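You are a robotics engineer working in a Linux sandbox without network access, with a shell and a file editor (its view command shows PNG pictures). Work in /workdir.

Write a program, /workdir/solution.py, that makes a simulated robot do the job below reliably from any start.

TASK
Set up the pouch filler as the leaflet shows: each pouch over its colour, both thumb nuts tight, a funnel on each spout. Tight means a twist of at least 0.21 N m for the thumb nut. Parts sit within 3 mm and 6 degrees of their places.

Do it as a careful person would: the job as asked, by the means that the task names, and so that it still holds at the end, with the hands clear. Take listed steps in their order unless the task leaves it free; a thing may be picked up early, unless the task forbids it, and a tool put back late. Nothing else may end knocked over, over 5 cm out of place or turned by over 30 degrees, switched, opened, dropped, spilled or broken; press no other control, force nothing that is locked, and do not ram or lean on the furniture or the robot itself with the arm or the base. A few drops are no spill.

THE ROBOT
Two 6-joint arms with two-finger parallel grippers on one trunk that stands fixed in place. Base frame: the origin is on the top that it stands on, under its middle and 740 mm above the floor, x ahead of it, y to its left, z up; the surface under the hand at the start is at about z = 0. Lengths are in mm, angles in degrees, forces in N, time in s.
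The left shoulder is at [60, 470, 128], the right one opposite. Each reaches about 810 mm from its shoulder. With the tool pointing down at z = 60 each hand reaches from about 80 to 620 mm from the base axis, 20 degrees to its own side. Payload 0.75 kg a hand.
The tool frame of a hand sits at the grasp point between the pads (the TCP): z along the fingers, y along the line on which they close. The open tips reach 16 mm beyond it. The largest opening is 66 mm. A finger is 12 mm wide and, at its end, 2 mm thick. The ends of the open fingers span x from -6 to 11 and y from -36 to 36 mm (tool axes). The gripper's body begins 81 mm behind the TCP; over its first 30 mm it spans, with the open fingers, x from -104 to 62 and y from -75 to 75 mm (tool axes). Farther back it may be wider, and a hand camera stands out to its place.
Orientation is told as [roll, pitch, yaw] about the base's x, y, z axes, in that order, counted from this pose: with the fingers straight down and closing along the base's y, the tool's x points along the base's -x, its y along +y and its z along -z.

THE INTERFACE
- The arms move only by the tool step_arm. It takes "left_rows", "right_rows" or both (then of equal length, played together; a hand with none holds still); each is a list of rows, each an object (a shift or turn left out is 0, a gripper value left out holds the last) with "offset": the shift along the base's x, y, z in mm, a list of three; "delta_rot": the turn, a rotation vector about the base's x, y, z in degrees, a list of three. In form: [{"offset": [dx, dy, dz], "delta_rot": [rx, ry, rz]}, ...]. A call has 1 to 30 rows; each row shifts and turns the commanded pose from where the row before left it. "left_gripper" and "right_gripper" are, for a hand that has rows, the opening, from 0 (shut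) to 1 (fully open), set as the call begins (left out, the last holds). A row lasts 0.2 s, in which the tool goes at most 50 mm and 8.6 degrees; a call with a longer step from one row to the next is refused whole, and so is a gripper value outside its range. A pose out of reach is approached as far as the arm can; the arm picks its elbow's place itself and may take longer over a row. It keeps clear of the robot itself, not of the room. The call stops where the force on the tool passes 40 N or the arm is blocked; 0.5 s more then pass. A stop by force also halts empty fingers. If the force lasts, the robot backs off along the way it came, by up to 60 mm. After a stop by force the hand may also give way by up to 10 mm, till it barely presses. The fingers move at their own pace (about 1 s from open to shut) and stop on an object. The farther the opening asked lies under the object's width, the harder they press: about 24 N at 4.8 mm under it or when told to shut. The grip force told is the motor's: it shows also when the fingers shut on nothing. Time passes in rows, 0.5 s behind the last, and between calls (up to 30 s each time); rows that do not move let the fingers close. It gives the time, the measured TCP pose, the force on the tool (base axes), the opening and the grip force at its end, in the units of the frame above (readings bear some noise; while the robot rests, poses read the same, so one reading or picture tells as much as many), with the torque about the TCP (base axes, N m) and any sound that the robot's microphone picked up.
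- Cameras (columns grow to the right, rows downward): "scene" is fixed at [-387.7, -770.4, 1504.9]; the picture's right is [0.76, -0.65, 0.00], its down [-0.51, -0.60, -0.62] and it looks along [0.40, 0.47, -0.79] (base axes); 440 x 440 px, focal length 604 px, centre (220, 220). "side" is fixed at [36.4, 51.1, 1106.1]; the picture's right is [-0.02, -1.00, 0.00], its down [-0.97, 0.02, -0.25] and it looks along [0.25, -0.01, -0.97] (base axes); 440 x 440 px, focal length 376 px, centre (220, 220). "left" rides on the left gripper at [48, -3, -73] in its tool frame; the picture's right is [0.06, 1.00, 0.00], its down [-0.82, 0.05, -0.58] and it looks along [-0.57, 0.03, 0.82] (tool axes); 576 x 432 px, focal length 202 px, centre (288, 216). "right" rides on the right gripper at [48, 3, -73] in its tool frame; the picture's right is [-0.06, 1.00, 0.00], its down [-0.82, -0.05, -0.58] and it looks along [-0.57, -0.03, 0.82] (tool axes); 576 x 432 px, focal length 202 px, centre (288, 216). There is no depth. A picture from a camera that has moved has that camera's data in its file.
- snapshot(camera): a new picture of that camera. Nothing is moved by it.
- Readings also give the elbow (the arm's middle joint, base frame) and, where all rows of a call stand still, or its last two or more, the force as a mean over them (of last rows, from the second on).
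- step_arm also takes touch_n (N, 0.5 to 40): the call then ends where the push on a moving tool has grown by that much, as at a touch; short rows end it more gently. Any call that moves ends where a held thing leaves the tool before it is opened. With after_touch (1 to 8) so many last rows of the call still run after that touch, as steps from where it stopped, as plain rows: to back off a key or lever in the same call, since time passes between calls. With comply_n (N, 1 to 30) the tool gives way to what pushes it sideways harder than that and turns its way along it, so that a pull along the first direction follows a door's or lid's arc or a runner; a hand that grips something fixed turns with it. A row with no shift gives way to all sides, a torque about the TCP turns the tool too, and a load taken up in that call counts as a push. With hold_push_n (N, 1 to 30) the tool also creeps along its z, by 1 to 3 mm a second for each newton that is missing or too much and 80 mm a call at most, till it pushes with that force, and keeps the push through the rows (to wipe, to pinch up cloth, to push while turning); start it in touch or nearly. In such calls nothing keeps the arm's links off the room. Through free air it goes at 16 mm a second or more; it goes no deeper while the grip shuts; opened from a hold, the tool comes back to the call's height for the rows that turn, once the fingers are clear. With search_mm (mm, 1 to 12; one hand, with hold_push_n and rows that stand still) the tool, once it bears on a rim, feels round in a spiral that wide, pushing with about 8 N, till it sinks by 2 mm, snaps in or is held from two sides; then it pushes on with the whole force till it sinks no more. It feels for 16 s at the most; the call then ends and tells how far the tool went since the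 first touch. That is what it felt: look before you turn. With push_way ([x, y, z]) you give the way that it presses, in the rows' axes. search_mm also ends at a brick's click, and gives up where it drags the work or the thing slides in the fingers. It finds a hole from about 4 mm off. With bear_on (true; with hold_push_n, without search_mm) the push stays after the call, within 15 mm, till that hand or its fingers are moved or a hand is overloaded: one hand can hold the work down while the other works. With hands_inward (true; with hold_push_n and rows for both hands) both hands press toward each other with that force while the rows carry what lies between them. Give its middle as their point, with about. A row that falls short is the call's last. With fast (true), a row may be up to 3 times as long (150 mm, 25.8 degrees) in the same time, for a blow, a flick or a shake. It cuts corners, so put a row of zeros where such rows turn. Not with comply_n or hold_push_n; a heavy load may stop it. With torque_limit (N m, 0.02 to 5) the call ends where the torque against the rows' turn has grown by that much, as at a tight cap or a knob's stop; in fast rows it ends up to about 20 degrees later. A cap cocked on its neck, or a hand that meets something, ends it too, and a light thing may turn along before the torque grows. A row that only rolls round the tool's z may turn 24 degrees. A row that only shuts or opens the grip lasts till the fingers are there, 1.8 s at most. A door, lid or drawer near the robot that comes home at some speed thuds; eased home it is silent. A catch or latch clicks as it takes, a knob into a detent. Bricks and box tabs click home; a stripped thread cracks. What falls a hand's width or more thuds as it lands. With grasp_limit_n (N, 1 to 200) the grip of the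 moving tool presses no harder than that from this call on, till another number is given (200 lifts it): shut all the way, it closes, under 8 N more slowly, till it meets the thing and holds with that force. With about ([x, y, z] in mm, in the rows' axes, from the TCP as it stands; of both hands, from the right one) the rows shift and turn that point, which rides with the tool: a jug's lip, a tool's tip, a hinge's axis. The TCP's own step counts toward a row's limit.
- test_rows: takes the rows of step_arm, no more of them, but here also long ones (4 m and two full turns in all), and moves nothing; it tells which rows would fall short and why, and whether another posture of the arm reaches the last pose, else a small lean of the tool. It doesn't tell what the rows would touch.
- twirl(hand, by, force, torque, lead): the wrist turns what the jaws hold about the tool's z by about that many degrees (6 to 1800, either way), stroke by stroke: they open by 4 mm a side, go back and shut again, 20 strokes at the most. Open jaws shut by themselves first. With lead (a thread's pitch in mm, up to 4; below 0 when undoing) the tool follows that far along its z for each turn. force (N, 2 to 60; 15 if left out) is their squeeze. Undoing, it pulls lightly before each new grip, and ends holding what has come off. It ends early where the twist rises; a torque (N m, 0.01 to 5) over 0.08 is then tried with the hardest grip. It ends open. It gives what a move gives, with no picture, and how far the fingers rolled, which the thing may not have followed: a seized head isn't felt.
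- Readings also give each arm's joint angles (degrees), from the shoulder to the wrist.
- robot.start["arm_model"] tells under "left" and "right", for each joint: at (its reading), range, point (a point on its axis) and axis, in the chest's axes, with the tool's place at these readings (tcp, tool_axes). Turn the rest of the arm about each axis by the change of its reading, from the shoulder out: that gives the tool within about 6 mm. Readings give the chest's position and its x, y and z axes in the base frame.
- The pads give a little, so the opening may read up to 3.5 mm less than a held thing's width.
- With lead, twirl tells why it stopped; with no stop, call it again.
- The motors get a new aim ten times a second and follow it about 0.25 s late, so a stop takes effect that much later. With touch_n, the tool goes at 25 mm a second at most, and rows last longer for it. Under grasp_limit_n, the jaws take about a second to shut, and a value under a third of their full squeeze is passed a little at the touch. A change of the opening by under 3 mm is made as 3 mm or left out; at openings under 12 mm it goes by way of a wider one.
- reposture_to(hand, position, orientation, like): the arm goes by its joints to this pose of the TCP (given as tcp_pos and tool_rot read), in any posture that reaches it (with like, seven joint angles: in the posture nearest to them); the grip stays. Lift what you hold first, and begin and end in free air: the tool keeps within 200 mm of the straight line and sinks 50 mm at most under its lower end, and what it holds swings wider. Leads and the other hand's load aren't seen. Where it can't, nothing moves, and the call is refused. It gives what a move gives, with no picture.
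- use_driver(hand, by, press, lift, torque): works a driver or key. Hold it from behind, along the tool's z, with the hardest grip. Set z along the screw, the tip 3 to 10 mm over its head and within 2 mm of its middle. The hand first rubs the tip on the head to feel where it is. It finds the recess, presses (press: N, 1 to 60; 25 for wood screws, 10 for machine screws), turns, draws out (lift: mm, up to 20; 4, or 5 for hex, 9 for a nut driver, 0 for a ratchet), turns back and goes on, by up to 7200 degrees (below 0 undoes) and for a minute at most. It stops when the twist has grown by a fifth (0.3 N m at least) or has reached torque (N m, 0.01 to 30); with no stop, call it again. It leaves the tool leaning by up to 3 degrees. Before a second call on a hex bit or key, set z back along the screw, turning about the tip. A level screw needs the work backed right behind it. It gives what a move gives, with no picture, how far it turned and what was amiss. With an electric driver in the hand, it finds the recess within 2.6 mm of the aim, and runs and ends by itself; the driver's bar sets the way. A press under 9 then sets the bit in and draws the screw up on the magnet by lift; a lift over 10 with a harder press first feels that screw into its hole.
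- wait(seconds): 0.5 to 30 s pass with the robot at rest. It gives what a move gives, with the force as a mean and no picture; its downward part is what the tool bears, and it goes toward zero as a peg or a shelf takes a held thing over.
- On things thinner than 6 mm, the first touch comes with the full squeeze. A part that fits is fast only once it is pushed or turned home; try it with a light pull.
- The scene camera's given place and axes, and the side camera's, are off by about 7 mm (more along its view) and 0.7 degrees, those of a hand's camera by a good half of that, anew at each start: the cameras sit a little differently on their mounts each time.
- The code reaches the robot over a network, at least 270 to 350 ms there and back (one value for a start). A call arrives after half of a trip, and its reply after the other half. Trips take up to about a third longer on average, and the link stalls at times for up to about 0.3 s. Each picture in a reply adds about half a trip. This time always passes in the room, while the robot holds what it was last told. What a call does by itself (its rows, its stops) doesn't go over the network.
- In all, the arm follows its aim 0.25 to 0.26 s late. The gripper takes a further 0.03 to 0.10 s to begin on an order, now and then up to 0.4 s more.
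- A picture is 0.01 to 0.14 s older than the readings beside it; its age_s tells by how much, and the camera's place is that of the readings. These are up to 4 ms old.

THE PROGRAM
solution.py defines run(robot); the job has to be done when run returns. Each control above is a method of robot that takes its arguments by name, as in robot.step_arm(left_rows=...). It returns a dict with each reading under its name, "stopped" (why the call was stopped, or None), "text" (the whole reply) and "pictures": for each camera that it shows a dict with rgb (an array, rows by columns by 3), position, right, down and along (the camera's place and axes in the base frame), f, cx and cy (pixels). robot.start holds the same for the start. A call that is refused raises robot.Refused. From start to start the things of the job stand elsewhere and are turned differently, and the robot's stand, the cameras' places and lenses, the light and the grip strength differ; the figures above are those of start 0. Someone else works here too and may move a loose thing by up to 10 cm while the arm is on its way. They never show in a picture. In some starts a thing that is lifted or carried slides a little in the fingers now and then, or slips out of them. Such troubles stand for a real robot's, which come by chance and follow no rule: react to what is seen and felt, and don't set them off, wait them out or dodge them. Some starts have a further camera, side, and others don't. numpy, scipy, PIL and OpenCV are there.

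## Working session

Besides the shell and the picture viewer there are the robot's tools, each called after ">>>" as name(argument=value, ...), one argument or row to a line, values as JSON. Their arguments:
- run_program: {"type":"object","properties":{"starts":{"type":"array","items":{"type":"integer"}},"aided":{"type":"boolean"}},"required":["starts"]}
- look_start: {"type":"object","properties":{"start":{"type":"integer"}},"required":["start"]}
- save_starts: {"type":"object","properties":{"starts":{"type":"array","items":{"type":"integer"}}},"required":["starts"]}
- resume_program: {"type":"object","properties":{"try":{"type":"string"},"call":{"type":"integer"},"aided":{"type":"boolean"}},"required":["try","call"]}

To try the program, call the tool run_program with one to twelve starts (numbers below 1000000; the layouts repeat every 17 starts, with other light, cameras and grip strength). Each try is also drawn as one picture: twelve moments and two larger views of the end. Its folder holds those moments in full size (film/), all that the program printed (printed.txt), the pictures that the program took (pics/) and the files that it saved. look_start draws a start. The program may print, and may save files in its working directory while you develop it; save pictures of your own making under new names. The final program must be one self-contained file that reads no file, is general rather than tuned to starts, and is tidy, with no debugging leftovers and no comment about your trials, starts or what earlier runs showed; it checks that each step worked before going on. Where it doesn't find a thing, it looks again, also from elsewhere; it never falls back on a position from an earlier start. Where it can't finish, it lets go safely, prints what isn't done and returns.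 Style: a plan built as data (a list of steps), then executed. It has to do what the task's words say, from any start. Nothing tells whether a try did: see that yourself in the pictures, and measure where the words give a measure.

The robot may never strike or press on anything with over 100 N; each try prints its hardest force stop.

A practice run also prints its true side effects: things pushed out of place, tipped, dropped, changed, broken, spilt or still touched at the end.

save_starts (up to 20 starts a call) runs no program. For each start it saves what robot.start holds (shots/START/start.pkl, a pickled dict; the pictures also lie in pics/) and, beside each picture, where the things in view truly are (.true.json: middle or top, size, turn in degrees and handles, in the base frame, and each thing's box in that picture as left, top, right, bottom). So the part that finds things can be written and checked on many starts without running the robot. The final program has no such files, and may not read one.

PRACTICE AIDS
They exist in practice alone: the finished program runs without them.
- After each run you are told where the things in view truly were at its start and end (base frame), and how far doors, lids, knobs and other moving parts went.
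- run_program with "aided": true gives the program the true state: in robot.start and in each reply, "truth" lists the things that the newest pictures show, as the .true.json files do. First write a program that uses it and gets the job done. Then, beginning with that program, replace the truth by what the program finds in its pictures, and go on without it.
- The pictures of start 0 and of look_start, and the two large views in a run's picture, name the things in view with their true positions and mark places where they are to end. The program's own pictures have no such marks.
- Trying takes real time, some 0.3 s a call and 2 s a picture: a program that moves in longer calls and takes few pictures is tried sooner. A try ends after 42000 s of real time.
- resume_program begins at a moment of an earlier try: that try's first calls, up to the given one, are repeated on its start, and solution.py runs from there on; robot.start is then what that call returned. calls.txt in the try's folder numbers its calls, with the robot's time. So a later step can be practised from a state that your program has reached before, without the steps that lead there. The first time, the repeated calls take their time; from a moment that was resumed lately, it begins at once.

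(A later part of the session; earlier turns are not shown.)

View /workdir/v/a.png

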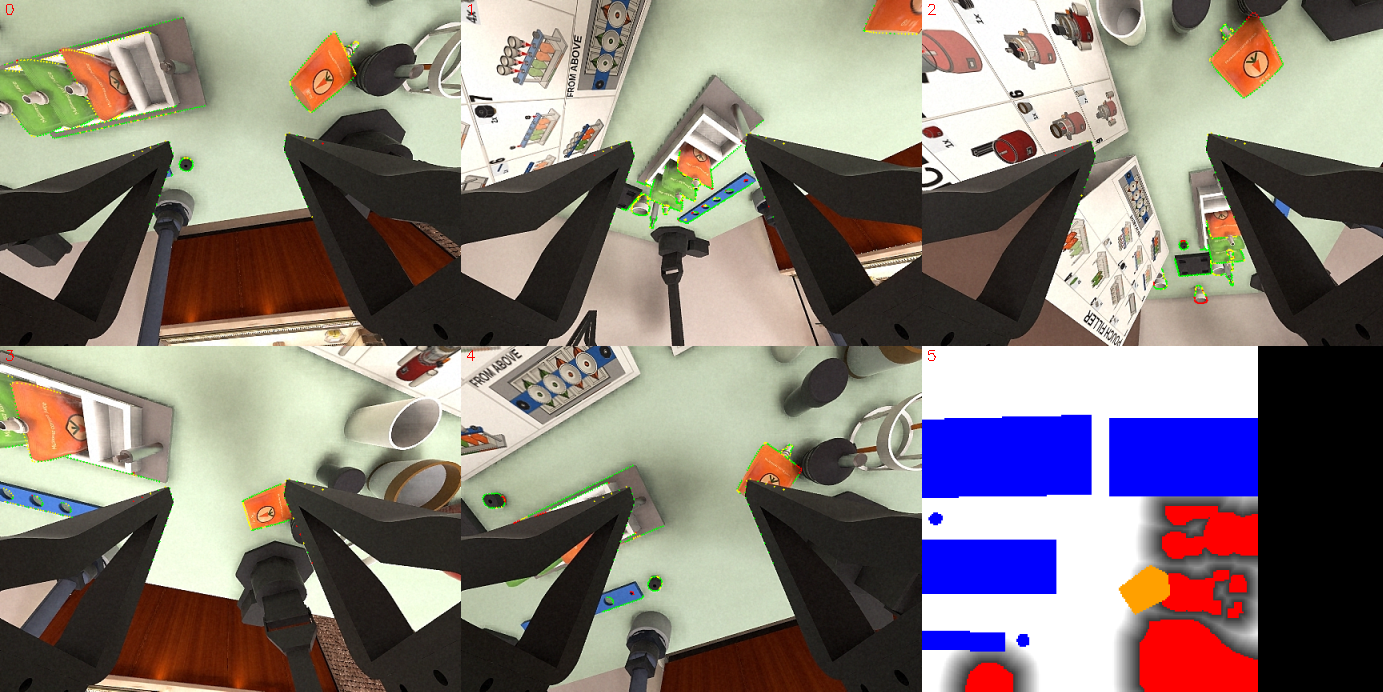

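```bash
cd /workdir/dev; wc -l src/*; cat src/g_bench.py
```

```text
  162 src/a_geometry.py
  172 src/b_shapes.py
  258 src/c_vision.py
  199 src/d_finding.py
  265 src/e_planning.py
  180 src/f_motion.py
  269 src/g_bench.py
  186 src/h_skills.py
  260 src/i_run.py
 1951 total


# ------------------------------------------------------- keeping track of the things

FLAT = np.array([20, 20, 0.05, 0.02, 0.02, 10])
IN_HAND = np.array([3, 0.7, 3, 1.5, 6, 8])
STANDING = np.array([6, 6, 0.6, 0.02, 0.02, 5])
LYING = np.array([6, 6, 1.5, 5, 5, 5])
UPSET = np.array([6, 6, 5, 7, 7, 7])
IN_SEAT = np.array([0.8, 0.8, 3, 3, 3, 0.5])
ON_STUD = np.array([0.5, 0.5, 3, 1, 1, 12])
SOME = 0.42
LOCAL = np.array([2, 2, 2, 0.3, 0.3, 0.3])
KINDS = {"stand": (STAND, 1), "holder": (HOLDER, 1),
         **{name: (part.shape, part.count) for name, part in PARTS.items()}}


def doubt_of(thing):
    """How far a thing that has been seen may be off."""
    return STANDING if tilt_of(thing.pose) < 1 else LYING


def least_support(thing):
    """What the pictures have to bear out; a long thing keeps half its outline when it slides along."""
    return 0.63 if thing.shape.long else SOME


def alike(shape, pose):
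    """The poses in which the shape looks, and works, as in this one."""
    return pose @ turns(shape.period if shape.period > 45 else 1)


def closest(poses, pose):
    return poses[(poses[:, :3, :3] * pose[:3, :3]).sum((1, 2)).argmax()]


def sits_at(thing, target, sideways, turned, high=4.0):
    """Whether the thing is this near the target and not above it; a nut may have gone on down."""
    miss = gap(closest(alike(thing.shape, target), thing.pose), thing.pose)
    height = carry(inv(target) @ thing.pose, thing.shape.feet)[:, Z].max()
    return norm(miss[:2]) < sideways and norm(miss[3:]) < turned and -10 < height < high


class Bench:
    """Both arms, and where the things are. seated holds the poses of parts relative to the stand."""

    def __init__(self, robot):
        self.robot = robot
        self.arms = [Arm(robot, hand) for hand in ("left", "right")]
        self.scene, self.seated, self.lost = [], {}, []
        self.room = self.stand = self.busy = self.handled = None
        self.tours = 0

    @property
    def things(self):
        """The scene without the leaflets."""
        return [thing for thing in self.scene if thing.name in KINDS]

    @property
    def planner(self):
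        return Planner(self.room, self.scene)

    def loose(self, name):
        return [thing for thing in self.scene if thing.name == name and thing not in self.seated]

    def travel(self, arm, joints, opening=None):
        """Takes the arm to these joint readings, around what stands in the way."""
        if self.busy not in (None, arm):
            self.park()
        self.busy = arm
        way = [joints]
        if self.room:
            hand = hand_balls(max(arm.opening, opening or 0), arm.held)
            way = self.planner.route(arm, arm.joints, joints, hand)
            if way is None:
                raise NoWay("no free way was found for the %s arm" % arm.hand)
        for waypoint in way:
            if waypoint is way[-1] or abs(waypoint - arm.joints).max() > 1:
                arm.go(waypoint, 25 if arm.held else 40, opening=opening)

    def park(self):
        if self.busy:
            self.travel(self.busy, station(self.busy, PARK))
        self.busy = None

    def tour(self):
        """Pictures of the whole table from both hands; each tour takes them from other places."""
        views = []
        for arm in self.arms:
            pictures, arm.slip = [], np.zeros(6)
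            for numbers in SURVEY:
                joints = station(arm, numbers + RANDOM.uniform(-1, 1, 6) * (25, 25, 0, 20, 0, 0))
                if not self.tours or leeway(joints).min() < 0:
                    joints = station(arm, numbers)
                with suppress(NoWay):
                    self.travel(arm, joints, 66)
                    pictures.append(arm.picture())
            if arm.tone is None:
                arm.tone = table_tone(pictures)
            views += [View(arm, picture, arm.opening) for picture in pictures]
        self.tours += 1
        return views

    def views_of(self, pose):
        """Pictures of one place from all sides."""
        views = []
        for arm in self.arms[::-1]:
            for joints in self.planner.viewpoints(arm, *pose[:2, 3]):
                with suppress(NoWay):
                    self.travel(arm, joints, 66)
                    arm.slip = np.zeros(6)
                    views.append(self.look(arm))
        return views

    def first_survey(self):
        """Tours the table till everything that the job needs has been found; gives the pictures."""
        for arm in self.arms:
            arm.forget_aim()
            arm.go(station(arm, PARK), opening=66)
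        views = []
        for _ in range(4):
            views += self.tour()
            if self.calibrate(views):
                self.interpret(views)
            else:
                views, self.scene, self.room = [], [], None
            if not any(self.lacking(name) for name in ("stand", *PARTS)):
                break
        self.note_stand()
        return views

    def calibrate(self, views):
        """Finds the arms' errors from where the bridge seems to lie in each picture; tells whether they fit."""
        for arm in self.arms:
            arm.error = np.zeros(15)
        for view in views:
            view.locate(np.zeros(6))
        seeming = {view: pose for view in views for pose in guesses([view], BRIDGE, True, 1, 0.3)}
        if not seeming:
            return False
        poses = np.array(list(seeming.values()))
        apart = norm(poses[:, None, :2, 3] - poses[:, :2, 3], axis=-1)
        central = apart.sum(1).argmin()
        bridge = Thing("bridge", BRIDGE, poses[central])
        self.scene = [bridge]
        showing = [view for view, distance in zip(seeming, apart[central]) if distance < 260]
        for view in showing:
            correction = closest(alike(BRIDGE, bridge.pose), seeming[view]) @ inv(seeming[view])
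            view.locate(gap(view.tool, correction @ view.tool))
        adjust(showing, self.scene, {bridge: FLAT}, (14, 14, 10), arms=self.arms)
        adjust(views, self.scene, {bridge: FLAT}, (14, 10, 6, 4), arms=self.arms)
        return all(support([view for view in views if view.arm is arm], self.scene, bridge)[0] > 0.7
                   and norm(arm.error[6:9]) < 14 for arm in self.arms)

    def interpret(self, views):
        """Finds the room and the things in the first pictures, and refines the arms' errors by them."""
        self.room = Room(views)
        self.scene += self.room.leaflets
        for names, reaches in (("stand", "rack", "holder"), (5, 3, 2)), (PARTS, (3, 2, 2)):
            for name in names:
                self.complete(views, name)
            spreads = {thing: FLAT if thing.shape.long else spread_of(thing) for thing in self.things}
            adjust(views, self.scene, spreads, reaches, arms=self.arms)
        self.room.note_clutter(views, self.scene)

    def lacking(self, name):
        return KINDS[name][1] - sum(thing.name == name for thing in self.scene)

    def likely_poses(self, views, name, most, least=0.4):
        """Where on the table a further thing of this kind may be."""
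        shape = KINDS[name][0]
        taken = footprint([thing for thing in self.scene if thing.shape.colour == shape.colour], 0)
        return guesses(views, shape, self.room.within(15) & ~taken, most, least)

    def complete(self, views, name, poses=()):
        """Looks for the things of this kind that the scene lacks, on the table and near the poses."""
        count = self.lacking(name)
        if count:
            poses = [*self.likely_poses(views, name, count + 3), *poses]
            self.scene += find(views, self.scene, name, KINDS[name][0], count, poses)

    def survey_again(self):
        """Looks the whole table over, to learn what has moved; the part last handled is sought afresh."""
        views = self.tour()
        if self.handled in self.scene and self.handled not in self.seated:
            self.forget(self.handled)
        if self.stand in self.scene and refit(views, self.scene, self.stand, FLAT)[0] < 0.6:
            self.forget(self.stand)
        self.complete(views, "stand", [self.stand.pose])
        self.note_stand()
        self.review(views)
        self.complete(views, "holder")
        for name in filter(self.lacking, PARTS):
            self.search(views, name)
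        self.room.note_clutter(views, self.scene)
        trace_scene(self)  #D

    def search(self, views, name):
        """Looks from close by for lost parts: where they were last seen, then where their colour shows."""
        origins = [thing.pose for thing in self.lost if thing.name == name][::-1][:self.lacking(name)]
        for origin in origins + [None]:
            if self.lacking(name):
                origin = self.likely_poses(views, name, 1, -1)[0] if origin is None else origin
                views = views + self.views_of(origin)
                self.complete(views, name, [origin, *tumbles(views, self.scene, PARTS[name].shape, origin)])

    def review(self, views):
        """Follows the things that have shifted, and forgets those that are gone."""
        for thing in [thing for thing in self.things if thing is not self.stand]:
            before = thing.pose
            if thing not in self.seated:
                refit(views, self.scene, thing, doubt_of(thing), tries=1)
            elif follow(views, self.scene, thing, UPSET, 0.5, 0.2):
                self.note_seated(thing)
                if not sits_at(thing, before, 3.5, 6):
                    del self.seated[thing]
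            share, size = support(views, self.scene, thing)
            trace_survey(thing, share, size)  #D
            if share < (0.2 if thing in self.seated else least_support(thing)) and size > 10:
                self.forget(thing)

    def note_stand(self):
        """Lets the stand's x axis point to the robot's left, and the seated parts follow it."""
        if self.lacking("stand"):
            raise Trouble("the stand was not found")
        self.stand, = self.loose("stand")
        if self.stand.pose[1, 0] < 0:
            self.stand.pose = self.stand.pose @ spin(Z, 180)
        for thing, pose in self.seated.items():
            thing.pose = self.stand.pose @ pose

    def note_seated(self, thing):
        self.seated[thing] = inv(self.stand.pose) @ thing.pose

    def forget(self, thing):
        self.lost.append(thing)
        self.scene.remove(thing)
        self.seated.pop(thing, None)

    def look(self, arm, thing=None, spread=None):
        """Takes a picture and fits the hand's pose to it, with its load or with the given thing."""
        view = View(arm, arm.picture(), arm.opening)
        view.spread = LOCAL
        view.locate(arm.slip)
        if arm.held:
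            self.check_hold(view, arm.held)
        fixed = [other for other in self.things if other is not thing and not other.bearer]
        spreads, guess = {thing: spread} if thing else {}, thing and thing.pose
        adjust([view], self.scene, spreads, (6, 4, 2.5, 2), fixed)
        if thing and support([view], self.scene, thing)[0] < 0.7:
            thing.pose = guess
            refit([view], self.scene, thing, spread, tries=8)
            follow([view], self.scene, thing, UPSET, 0.5, 0.2)
        arm.joints, arm.slip = view.joints, view.error
        trace(self, view, thing, arm.held)  #D
        return view

    def confirm(self, view, things, complaint, least=SOME):
        """Raises Trouble if the picture speaks against these things' poses."""
        shares, sizes = np.transpose([support([view], self.scene, thing, 2.5) for thing in things])
        if shares @ sizes < least * sizes.sum() - 2.5:
            raise Trouble(complaint)

    def check_hold(self, view, thing):
        """Follows a thing that has slid in the fingers; a held pouch's outline is too vague for that."""
        if not view.arm.bears(thing.name):
            raise Trouble("the %s has left the fingers" % thing.name)
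        if thing.name not in POUCHES:
            follow([view], self.scene, thing, IN_HAND, 0.8, 0.12)
```

```bash
cd /workdir/dev; cat src/h_skills.py src/i_run.py
```

```text
# --------------------------------------------------------------- picking and placing

TWIST_AIM, TWIST_ENOUGH = 0.3, 0.24


def goal_for(move, target):
    """The tool pose next to the planned one that brings the held thing to the target."""
    return closest(alike(move.thing.shape, target) @ inv(move.thing.pose), move.place)


def approach(bench, move, grasp):
    """Brings the fingers to a pose in the thing's frame, checking on the way that it is still there."""
    arm, thing = move.arm, move.thing
    bench.travel(arm, arm.joints_at(arm.above(thing.pose @ grasp, HOVER)), move.opening)
    bench.handled = thing
    for height, within, least in (HOVER, 2.5, least_support(thing)), (27, 2, SOME), (15, 1.2, SOME):
        arm.settle(arm.above(thing.pose @ grasp, height), within, 2)
        bench.confirm(bench.look(arm, thing, doubt_of(thing)), [thing],
                      "the %s is no longer where it was seen" % thing.name, least)
    arm.reach(arm.above(thing.pose @ grasp, 6))
    if arm.settle(thing.pose @ grasp, 1.25, 5) > 5:
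        raise Trouble("the fingers did not get around the " + thing.name)


def clasp(arm, name):
    """Shuts the fingers; tells whether they have the part where it is to be held."""
    arm.grip(0, grasp_limit_n=PARTS[name].squeeze)
    arm.grip(0)
    return any(-5 < arm.opening - width < 4 for width in PARTS[name].widths)


def pick(bench, move):
    """Takes up the move's thing."""
    arm, thing = move.arm, move.thing
    grasp = inv(thing.pose) @ move.pick
    for _ in range(2):
        approach(bench, move, grasp)
        if clasp(arm, thing.name) and gap(thing.pose @ grasp, arm.tool)[Z] < 3.5:
            break
        print("  missed", arm.opening, gap(thing.pose @ grasp, arm.tool)[:3].round(1))  #D
        let_go(arm)
    else:
        raise Trouble("the fingers missed the " + thing.name)
    print("  gripped", arm.opening, gap(thing.pose @ grasp, arm.tool)[:3].round(1), arm.reading[arm.hand + "_finger_force"])  #D
    thing.pose, thing.bearer = inv(arm.tool) @ thing.pose, arm
    thing.pose = shift(y=-(thing.pose @ grasp @ shift(*PAD))[Y, 3]) @ thing.pose
    arm.held = thing
    arm.rise(15, HOVER)
    bench.look(arm)


def let_go(arm):
    """Opens the hand and draws it up a little."""
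    arm.release()
    arm.grip(arm.opening + 15)
    arm.rise(8, 17, 28)


def put_down(bench, move):
    """Sets the held thing on the table at the move's target."""
    arm, thing = move.arm, move.thing
    bench.travel(arm, arm.joints_at(arm.above(goal_for(move, move.target), 40)))
    bench.look(arm)
    for height in (20, 9, 2):
        arm.reach(arm.above(goal_for(move, move.target), height))
    arm.press(3)
    let_go(arm)
    thing.pose = closest(alike(thing.shape, move.target), thing.pose)
    bench.confirm(bench.look(arm, thing, doubt_of(thing)), [thing],
                  "the %s did not stay where it was set down" % thing.name)
    arm.rise(HOVER - 28)


def nudge(bench, move):
    """Pushes the thing along the table with the shut fingertips, and sees where it has got to."""
    arm, thing = move.arm, move.thing
    grasp, stroke = inv(thing.pose) @ move.pick, gap(move.pick, move.place)[:3]
    approach(bench, move, grasp)
    arm.reach(arm.above(thing.pose @ grasp, stroke[Z]))
    arm.reach(shift(*stroke) @ thing.pose @ grasp)
    arm.rise(8, 22, HOVER)
    thing.pose = move.target
    bench.survey_again()


def is_caught(arm):
    """Whether the held part stays put when the hand tries to shift it sideways."""
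    start = arm.tool
    moved = []
    for step in (4, -4):
        arm.reach(shift(y=step) @ start)
        moved.append(arm.tool[Y, 3])
    arm.relax()
    print(" wiggle %.1f" % (moved[0] - moved[1]), end="")  #D
    return moved[0] - moved[1] < 2


def insert(arm, goal, depth):
    """Lowers the held part into a seat whose mouth is depth above the goal; tells whether it went in.

    A pouch is let down without a push, which would shift it in its wide pocket.
    """
    def say(tag):  #D
        print("    " + tag, gap(goal, arm.tool)[:3].round(1), end="")  #D
    arm.settle(arm.above(goal, depth + 5), 1.2 if arm.held.name in POUCHES else 0.9, 5)
    say("over")  #D
    for height in np.linspace(depth, 4, int(depth / 11) + 2):
        arm.reach(arm.above(goal, height))
        blocked = gap(goal, arm.tool)[Z] > height + 5
        if blocked:
            break
    say("z%.0f" % height)  #D
    if arm.held.name in POUCHES:
        return not blocked and arm.settle(arm.above(goal, 2), 0.9, 6) < 4
    arm.press(6)
    bearing = gap(goal, arm.tool)[Z]
    say("press")  #D
    if bearing < 3 and (arm.held.name != "nut" or is_caught(arm)):
        return True
    arm.press(6, search_mm=6)
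    height = gap(goal, arm.tool)[Z]
    say("search")  #D
    if arm.held.name == "nut":
        return (height < 4 or height < bearing - 2.5) and is_caught(arm)
    return height < 7


def seat(bench, move, depth):
    """Sets the held part into its seat on the stand and lets go of it."""
    arm, thing, entry = move.arm, move.thing, PARTS[move.thing.name].entry
    bench.travel(arm, arm.joints_at(arm.above(goal_for(move, move.target), entry)))
    for _ in range(3):
        for height in (entry, depth + 12):
            arm.settle(arm.above(goal_for(move, move.target), height), 3, 2)
            view = bench.look(arm)
            bench.confirm(view, [bench.stand, *bench.seated], "the stand is no longer where it was seen")
            if thing.name == "nut":
                bench.confirm(view, [thing], "the nut sits askew in the fingers", 0.55)
        went_in = insert(arm, goal_for(move, move.target), depth)
        print("  end", gap(goal_for(move, move.target), arm.tool).round(1))  #D
        if went_in:
            let_go(arm)
            return
        arm.rise(10, 20)
    raise Trouble("the %s did not go into its seat" % thing.name)


def measure(bench, arm, thing, target):
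    """Measures a part that the hand has just left at the target, and draws the hand up."""
    target = thing.pose = closest(alike(thing.shape, target), thing.pose)
    spread = STANDING if thing.name in POUCHES else ON_STUD if thing.name == "nut" else IN_SEAT
    view = bench.look(arm, thing, spread)
    print("  result", gap(target, thing.pose).round(1))  #D
    bench.confirm(view, [thing], "the %s is not in its seat" % thing.name)
    arm.rise(HOVER - 28)


def snug_up(arm, idle):
    """Turns a nut that has met its seat on in small steps; gives the twist that it then has borne."""
    opening, twists = arm.opening, [0.0]
    while len(twists) < 10:
        arm.roll(2, 2)
        twists.append(arm.twist - idle)
        if np.mean(twists[-2:]) > TWIST_AIM or arm.opening > opening + 0.6:
            break
    print("  twists", np.round(twists, 2), "idle %.2f" % idle, arm.opening - opening)  #D
    return np.convolve(twists, [0.5, 0.5]).max()


def screw_down(arm):
    """Turns the nut between the open fingers stroke by stroke till it is tight."""
    idle = []
    for _ in range(14):
        arm.roll(-45 * int((arm.rolled + 166) / 45), 23)
        if not clasp(arm, "nut"):
            raise Trouble("the fingers missed the nut")
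        if not arm.roll(min(142 - arm.rolled, 270), 9, torque_limit=0.15):
            idle.append(arm.twist)
        elif snug_up(arm, np.clip(np.median(idle or [0.04]), 0, 0.12)) > TWIST_ENOUGH:
            print("  strokes", len(idle))  #D
            return arm.relax()
        arm.relax()
        arm.grip(PARTS["nut"].opening)
    raise Trouble("the nut did not get tight")


# ------------------------------------------------------------------------- the plan

class Seat:
    """The step that seats a part at a pose on the stand; the seat's mouth is depth above it."""

    def __init__(self, name, at, depth):
        self.name, self.at, self.depth = name, at, depth
        self.words = "seating the %s at %+.0f mm along the stand" % (name, at[X, 3])
        self.thing, self.tries = None, 0

    def done(self, bench):
        return self.thing in bench.seated

    def advance(self, bench, plan):
        if self.accept(bench):
            return
        if not bench.loose(self.name):
            raise Trouble("no loose %s was found" % self.name)
        move = next(filter(None, possible_moves(bench, plan, self)), None)
        if not move:
            raise Trouble("no way to take the %s was found" % self.name)
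        print({"seat": "STEP"}.get(move.purpose, move.purpose.upper()), move.thing.name, move.arm.hand, "%.1f" % move.cost, move.pick[:2, 3].round(), move.place[:2, 3].round(), "lean %.0f>%.0f" % (180 - tilt_of(move.pick), 180 - tilt_of(move.place)), "tilt %.0f>%.0f" % (tilt_of(move.thing.pose), tilt_of(move.target)))  #D
        if move.purpose == "nudge":
            nudge(bench, move)
        elif move.purpose == "relay":
            pick(bench, move)
            put_down(bench, move)
        else:
            pick(bench, move)
            seat(bench, move, self.depth)
            measure(bench, move.arm, move.thing, move.target)
            self.accept(bench)
            self.tries += 1

    def accept(self, bench):
        """Notes a part that sits in the seat. A pouch stands free there; the seat locates the others."""
        target, free = bench.stand.pose @ self.at, self.name in POUCHES
        limits = np.array([2, 3.5]) * min(1 + 0.13 * self.tries, 1.4) if free else (3, 4.5)
        for thing in bench.loose(self.name):
            if sits_at(thing, target, *limits):
                if not free:
                    thing.pose = closest(alike(thing.shape, target), thing.pose)
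                self.thing = thing
                bench.note_seated(thing)
        return self.done(bench)


class Tighten:
    """The step that screws the nut of an earlier step down to a pose on the stand."""

    name = None

    def __init__(self, seating, at):
        self.seating, self.at, self.thing = seating, at, None
        self.words = "tightening the nut at %+.0f mm along the stand" % at[X, 3]

    def done(self, bench):
        return self.thing in bench.seated

    def advance(self, bench, plan):
        nut, target = self.seating.thing, bench.stand.pose @ self.at
        move = bench.planner.move(bench.arms, nut, nut.pose)
        if not move:
            raise Trouble("no way to the nut was found")
        print("TIGHTEN", move.arm.hand)  #D
        approach(bench, move, inv(nut.pose) @ shift(z=target[Z, 3] + 1 - nut.pose[Z, 3]) @ move.pick)
        screw_down(move.arm)
        let_go(move.arm)
        measure(bench, move.arm, nut, target)
        if sits_at(nut, target, 3, 6, 2.8):
            self.thing, nut.pose = nut, closest(alike(NUT, target), nut.pose)
        bench.note_seated(nut)


class Inspect:
    """The step that checks from all sides that the seated parts are still in their places."""

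    name, words = None, "checking the finished filler"

    def __init__(self):
        self.checked = None

    def done(self, bench):
        return self.checked == set(bench.seated)

    def advance(self, bench, plan):
        seated = set(bench.seated)
        bench.review(bench.views_of(bench.stand.pose))
        if seated != set(bench.seated):
            raise Trouble("a part has left its seat")
        self.checked = seated


def slot_colours(views, stand):
    """Reads the strips on the stand's side: which pouch belongs over each slot."""
    greenness = np.zeros(len(SLOTS_X))
    for view, side in itertools.product(views, (-1, 1)):
        points = carry(stand.pose, np.array([[(x + dx, 65.5 * side, 7) for dx in (-15, 0, 15)] for x in SLOTS_X]))
        pixels, depth = view.project(points)
        facing = side * (view.camera[:3, 3] - stand.pose[:3, 3]) @ stand.pose[:3, 1] > 100
        shown = facing & (depth > 20) & (pixels > 0).all(-1) & (pixels < view.size).all(-1)
        greenness += (shown * (view.share("kale", pixels) - view.share("carrot", pixels))).sum(1)
    print("greenness", greenness)  #D
    return ["kale" if rank < 2 else "carrot" for rank in np.argsort(np.argsort(-greenness))]


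def make_plan(colours):
    """The leaflet's steps, in its order."""
    bridge_top = POST_SHOULDER + BRIDGE_THICK
    plan = [Seat("rack", shift(z=8), 6)]
    plan += [Seat(colour, shift(x, 0, 12) @ spin(Z, 90), 36) for colour in POUCHES
             for x, marked in zip(SLOTS_X[::-1], colours[::-1]) if marked == colour]
    plan.append(Seat("bridge", shift(z=POST_SHOULDER), POST_TOP - POST_SHOULDER))
    for x in (POST_X, -POST_X):
        plan.append(Seat("nut", shift(x, 0, POST_TOP - 4.6), 4.6))
        plan.append(Tighten(plan[-1], shift(x, 0, bridge_top)))
    plan += [Seat("funnel", shift(x, 0, bridge_top - 9.5), 11) for x in SLOTS_X]
    return plan + [Inspect()]


def best_move(bench, later, things, target):
    """The next move that gets one of the things to the target, directly or by way of a spot, or None.

    later is the planner for the scene in which the part is to be seated.
    """
    direct = cheapest(later.move(bench.arms, thing, target) for thing in things)
    if direct and direct.cost < 5:
        return direct
    relay = cheapest(bench.planner.relay(bench.arms, thing, later.without(thing), target) for thing in things)
    return relay if relay and (not direct or relay.cost < direct.cost - 1.5) else direct


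def early_move(bench, plan):
    """Thinks the plan through; gives a move for a part that the earlier ones would shut in."""
    later, spoken_for = bench.planner, []
    for step in plan:
        things = [thing for thing in bench.loose(step.name) if thing not in spoken_for]
        if step.done(bench) or not things:
            continue
        target = bench.stand.pose @ step.at
        if step.name in ("bridge", "nut"):
            move = best_move(bench, later, things, target)
            if move and move.purpose == "relay":
                return move
        else:
            move = cheapest(later.move(bench.arms, thing, target) for thing in things)
        thing = move.thing if move else things[0]
        spoken_for.append(thing)
        later = Planner(bench.room, later.without(thing).things + [Thing(thing.name, thing.shape, target)])
    return None


def strays(bench):
    """The parts that are on the stand but not seated, from the top down."""
    things = [thing for name in PARTS for thing in bench.loose(name)
              if (abs(carry(inv(bench.stand.pose), thing.middle[None])[0, :2]) < (175, 72)).all()]
    return sorted(things, key=lambda thing: -carry(thing.pose, thing.shape.corners)[:, Z].max())


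def clearing_move(bench, thing):
    """A move that takes away a loose part which keeps the hands from the thing, or None."""
    planner, arms = bench.planner, bench.arms
    elbow_room = Thing("room", Shape(("pale", lathe((120, 0), (120, 100)))), shift(*thing.middle[:2]))
    for other in [other for name in PARTS for other in bench.loose(name) if other is not thing]:
        rest = planner.without(other)
        if rest.can_take(arms, thing) or rest.nudge(arms, thing):
            move = planner.relay(arms, other, Planner(bench.room, rest.things + [elbow_room]))
            if move:
                return move
    return None


def possible_moves(bench, plan, step):
    """Moves toward seating the step's part, the most direct kind first; None where a kind has none."""
    planner, arms = bench.planner, bench.arms
    things, target = bench.loose(step.name), bench.stand.pose @ step.at
    for stray in strays(bench):
        if stray in things:
            yield best_move(bench, planner, [stray], target)
        yield planner.relay(arms, stray, planner.without(stray))
    if step is plan[0]:
        yield early_move(bench, plan)
    yield best_move(bench, planner, things, target)
    yield cheapest(planner.relay(arms, thing, planner.without(thing)) for thing in things)
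    yield cheapest(planner.nudge(arms, thing) for thing in things)
    for thing in things:
        yield clearing_move(bench, thing)


def free_hand(bench):
    """Takes the working hand up out of whatever it was doing, and sets its load on the table."""
    arm = bench.busy
    if not arm:
        return
    if arm.held and not arm.bears(arm.held.name):
        bench.forget(arm.held)
        arm.release()
    if not arm.held:
        arm.relax()
        arm.grip(arm.opening + 15)
    arm.rise(8, 22, HOVER)
    if arm.held:
        put_down(bench, bench.planner.set_aside(arm, bench.planner))


def execute(bench, plan):
    """Works through the plan; after trouble it looks the table over again and takes the step up afresh."""
    rounds, shaken = Counter(), False
    while True:
        step = next((step for step in plan if not step.done(bench)), None)
        if not shaken: checkpoint(bench, plan)  #D
        rounds[step] += 1
        if step is None or rounds[step] > 20:
            return
        try:
            if shaken:
                free_hand(bench)
                bench.survey_again()
                shaken = False
                if rounds[step] > 14: return  #D
            else:
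                step.advance(bench, plan)
        except Trouble as trouble:
            print("Trouble in %s: %s" % (step.words, trouble))
            shaken = True


def clear_hands(bench):
    """Leaves the hands empty and away from the work."""
    for _ in range(3):
        try:
            free_hand(bench)
            bench.park()
            break
        except Trouble as trouble:
            print("Trouble in clearing the hands:", trouble)


def read_job(bench):
    """Surveys the table and makes the plan for the colours that the stand is marked with."""
    views = bench.first_survey()
    trace_scene(bench)  #D
    return make_plan(slot_colours(views, bench.stand))


def run(robot):
    bench = Bench(robot)
    if RESUME: return execute(*restore(bench))  #D
    try:
        plan = read_job(bench)
    except Trouble as trouble:
        print("Not done: the whole job, since", trouble)
        return
    execute(bench, plan)
    clear_hands(bench)
    for step in plan:
        if not step.done(bench):
            print("Not done:", step.words)
```

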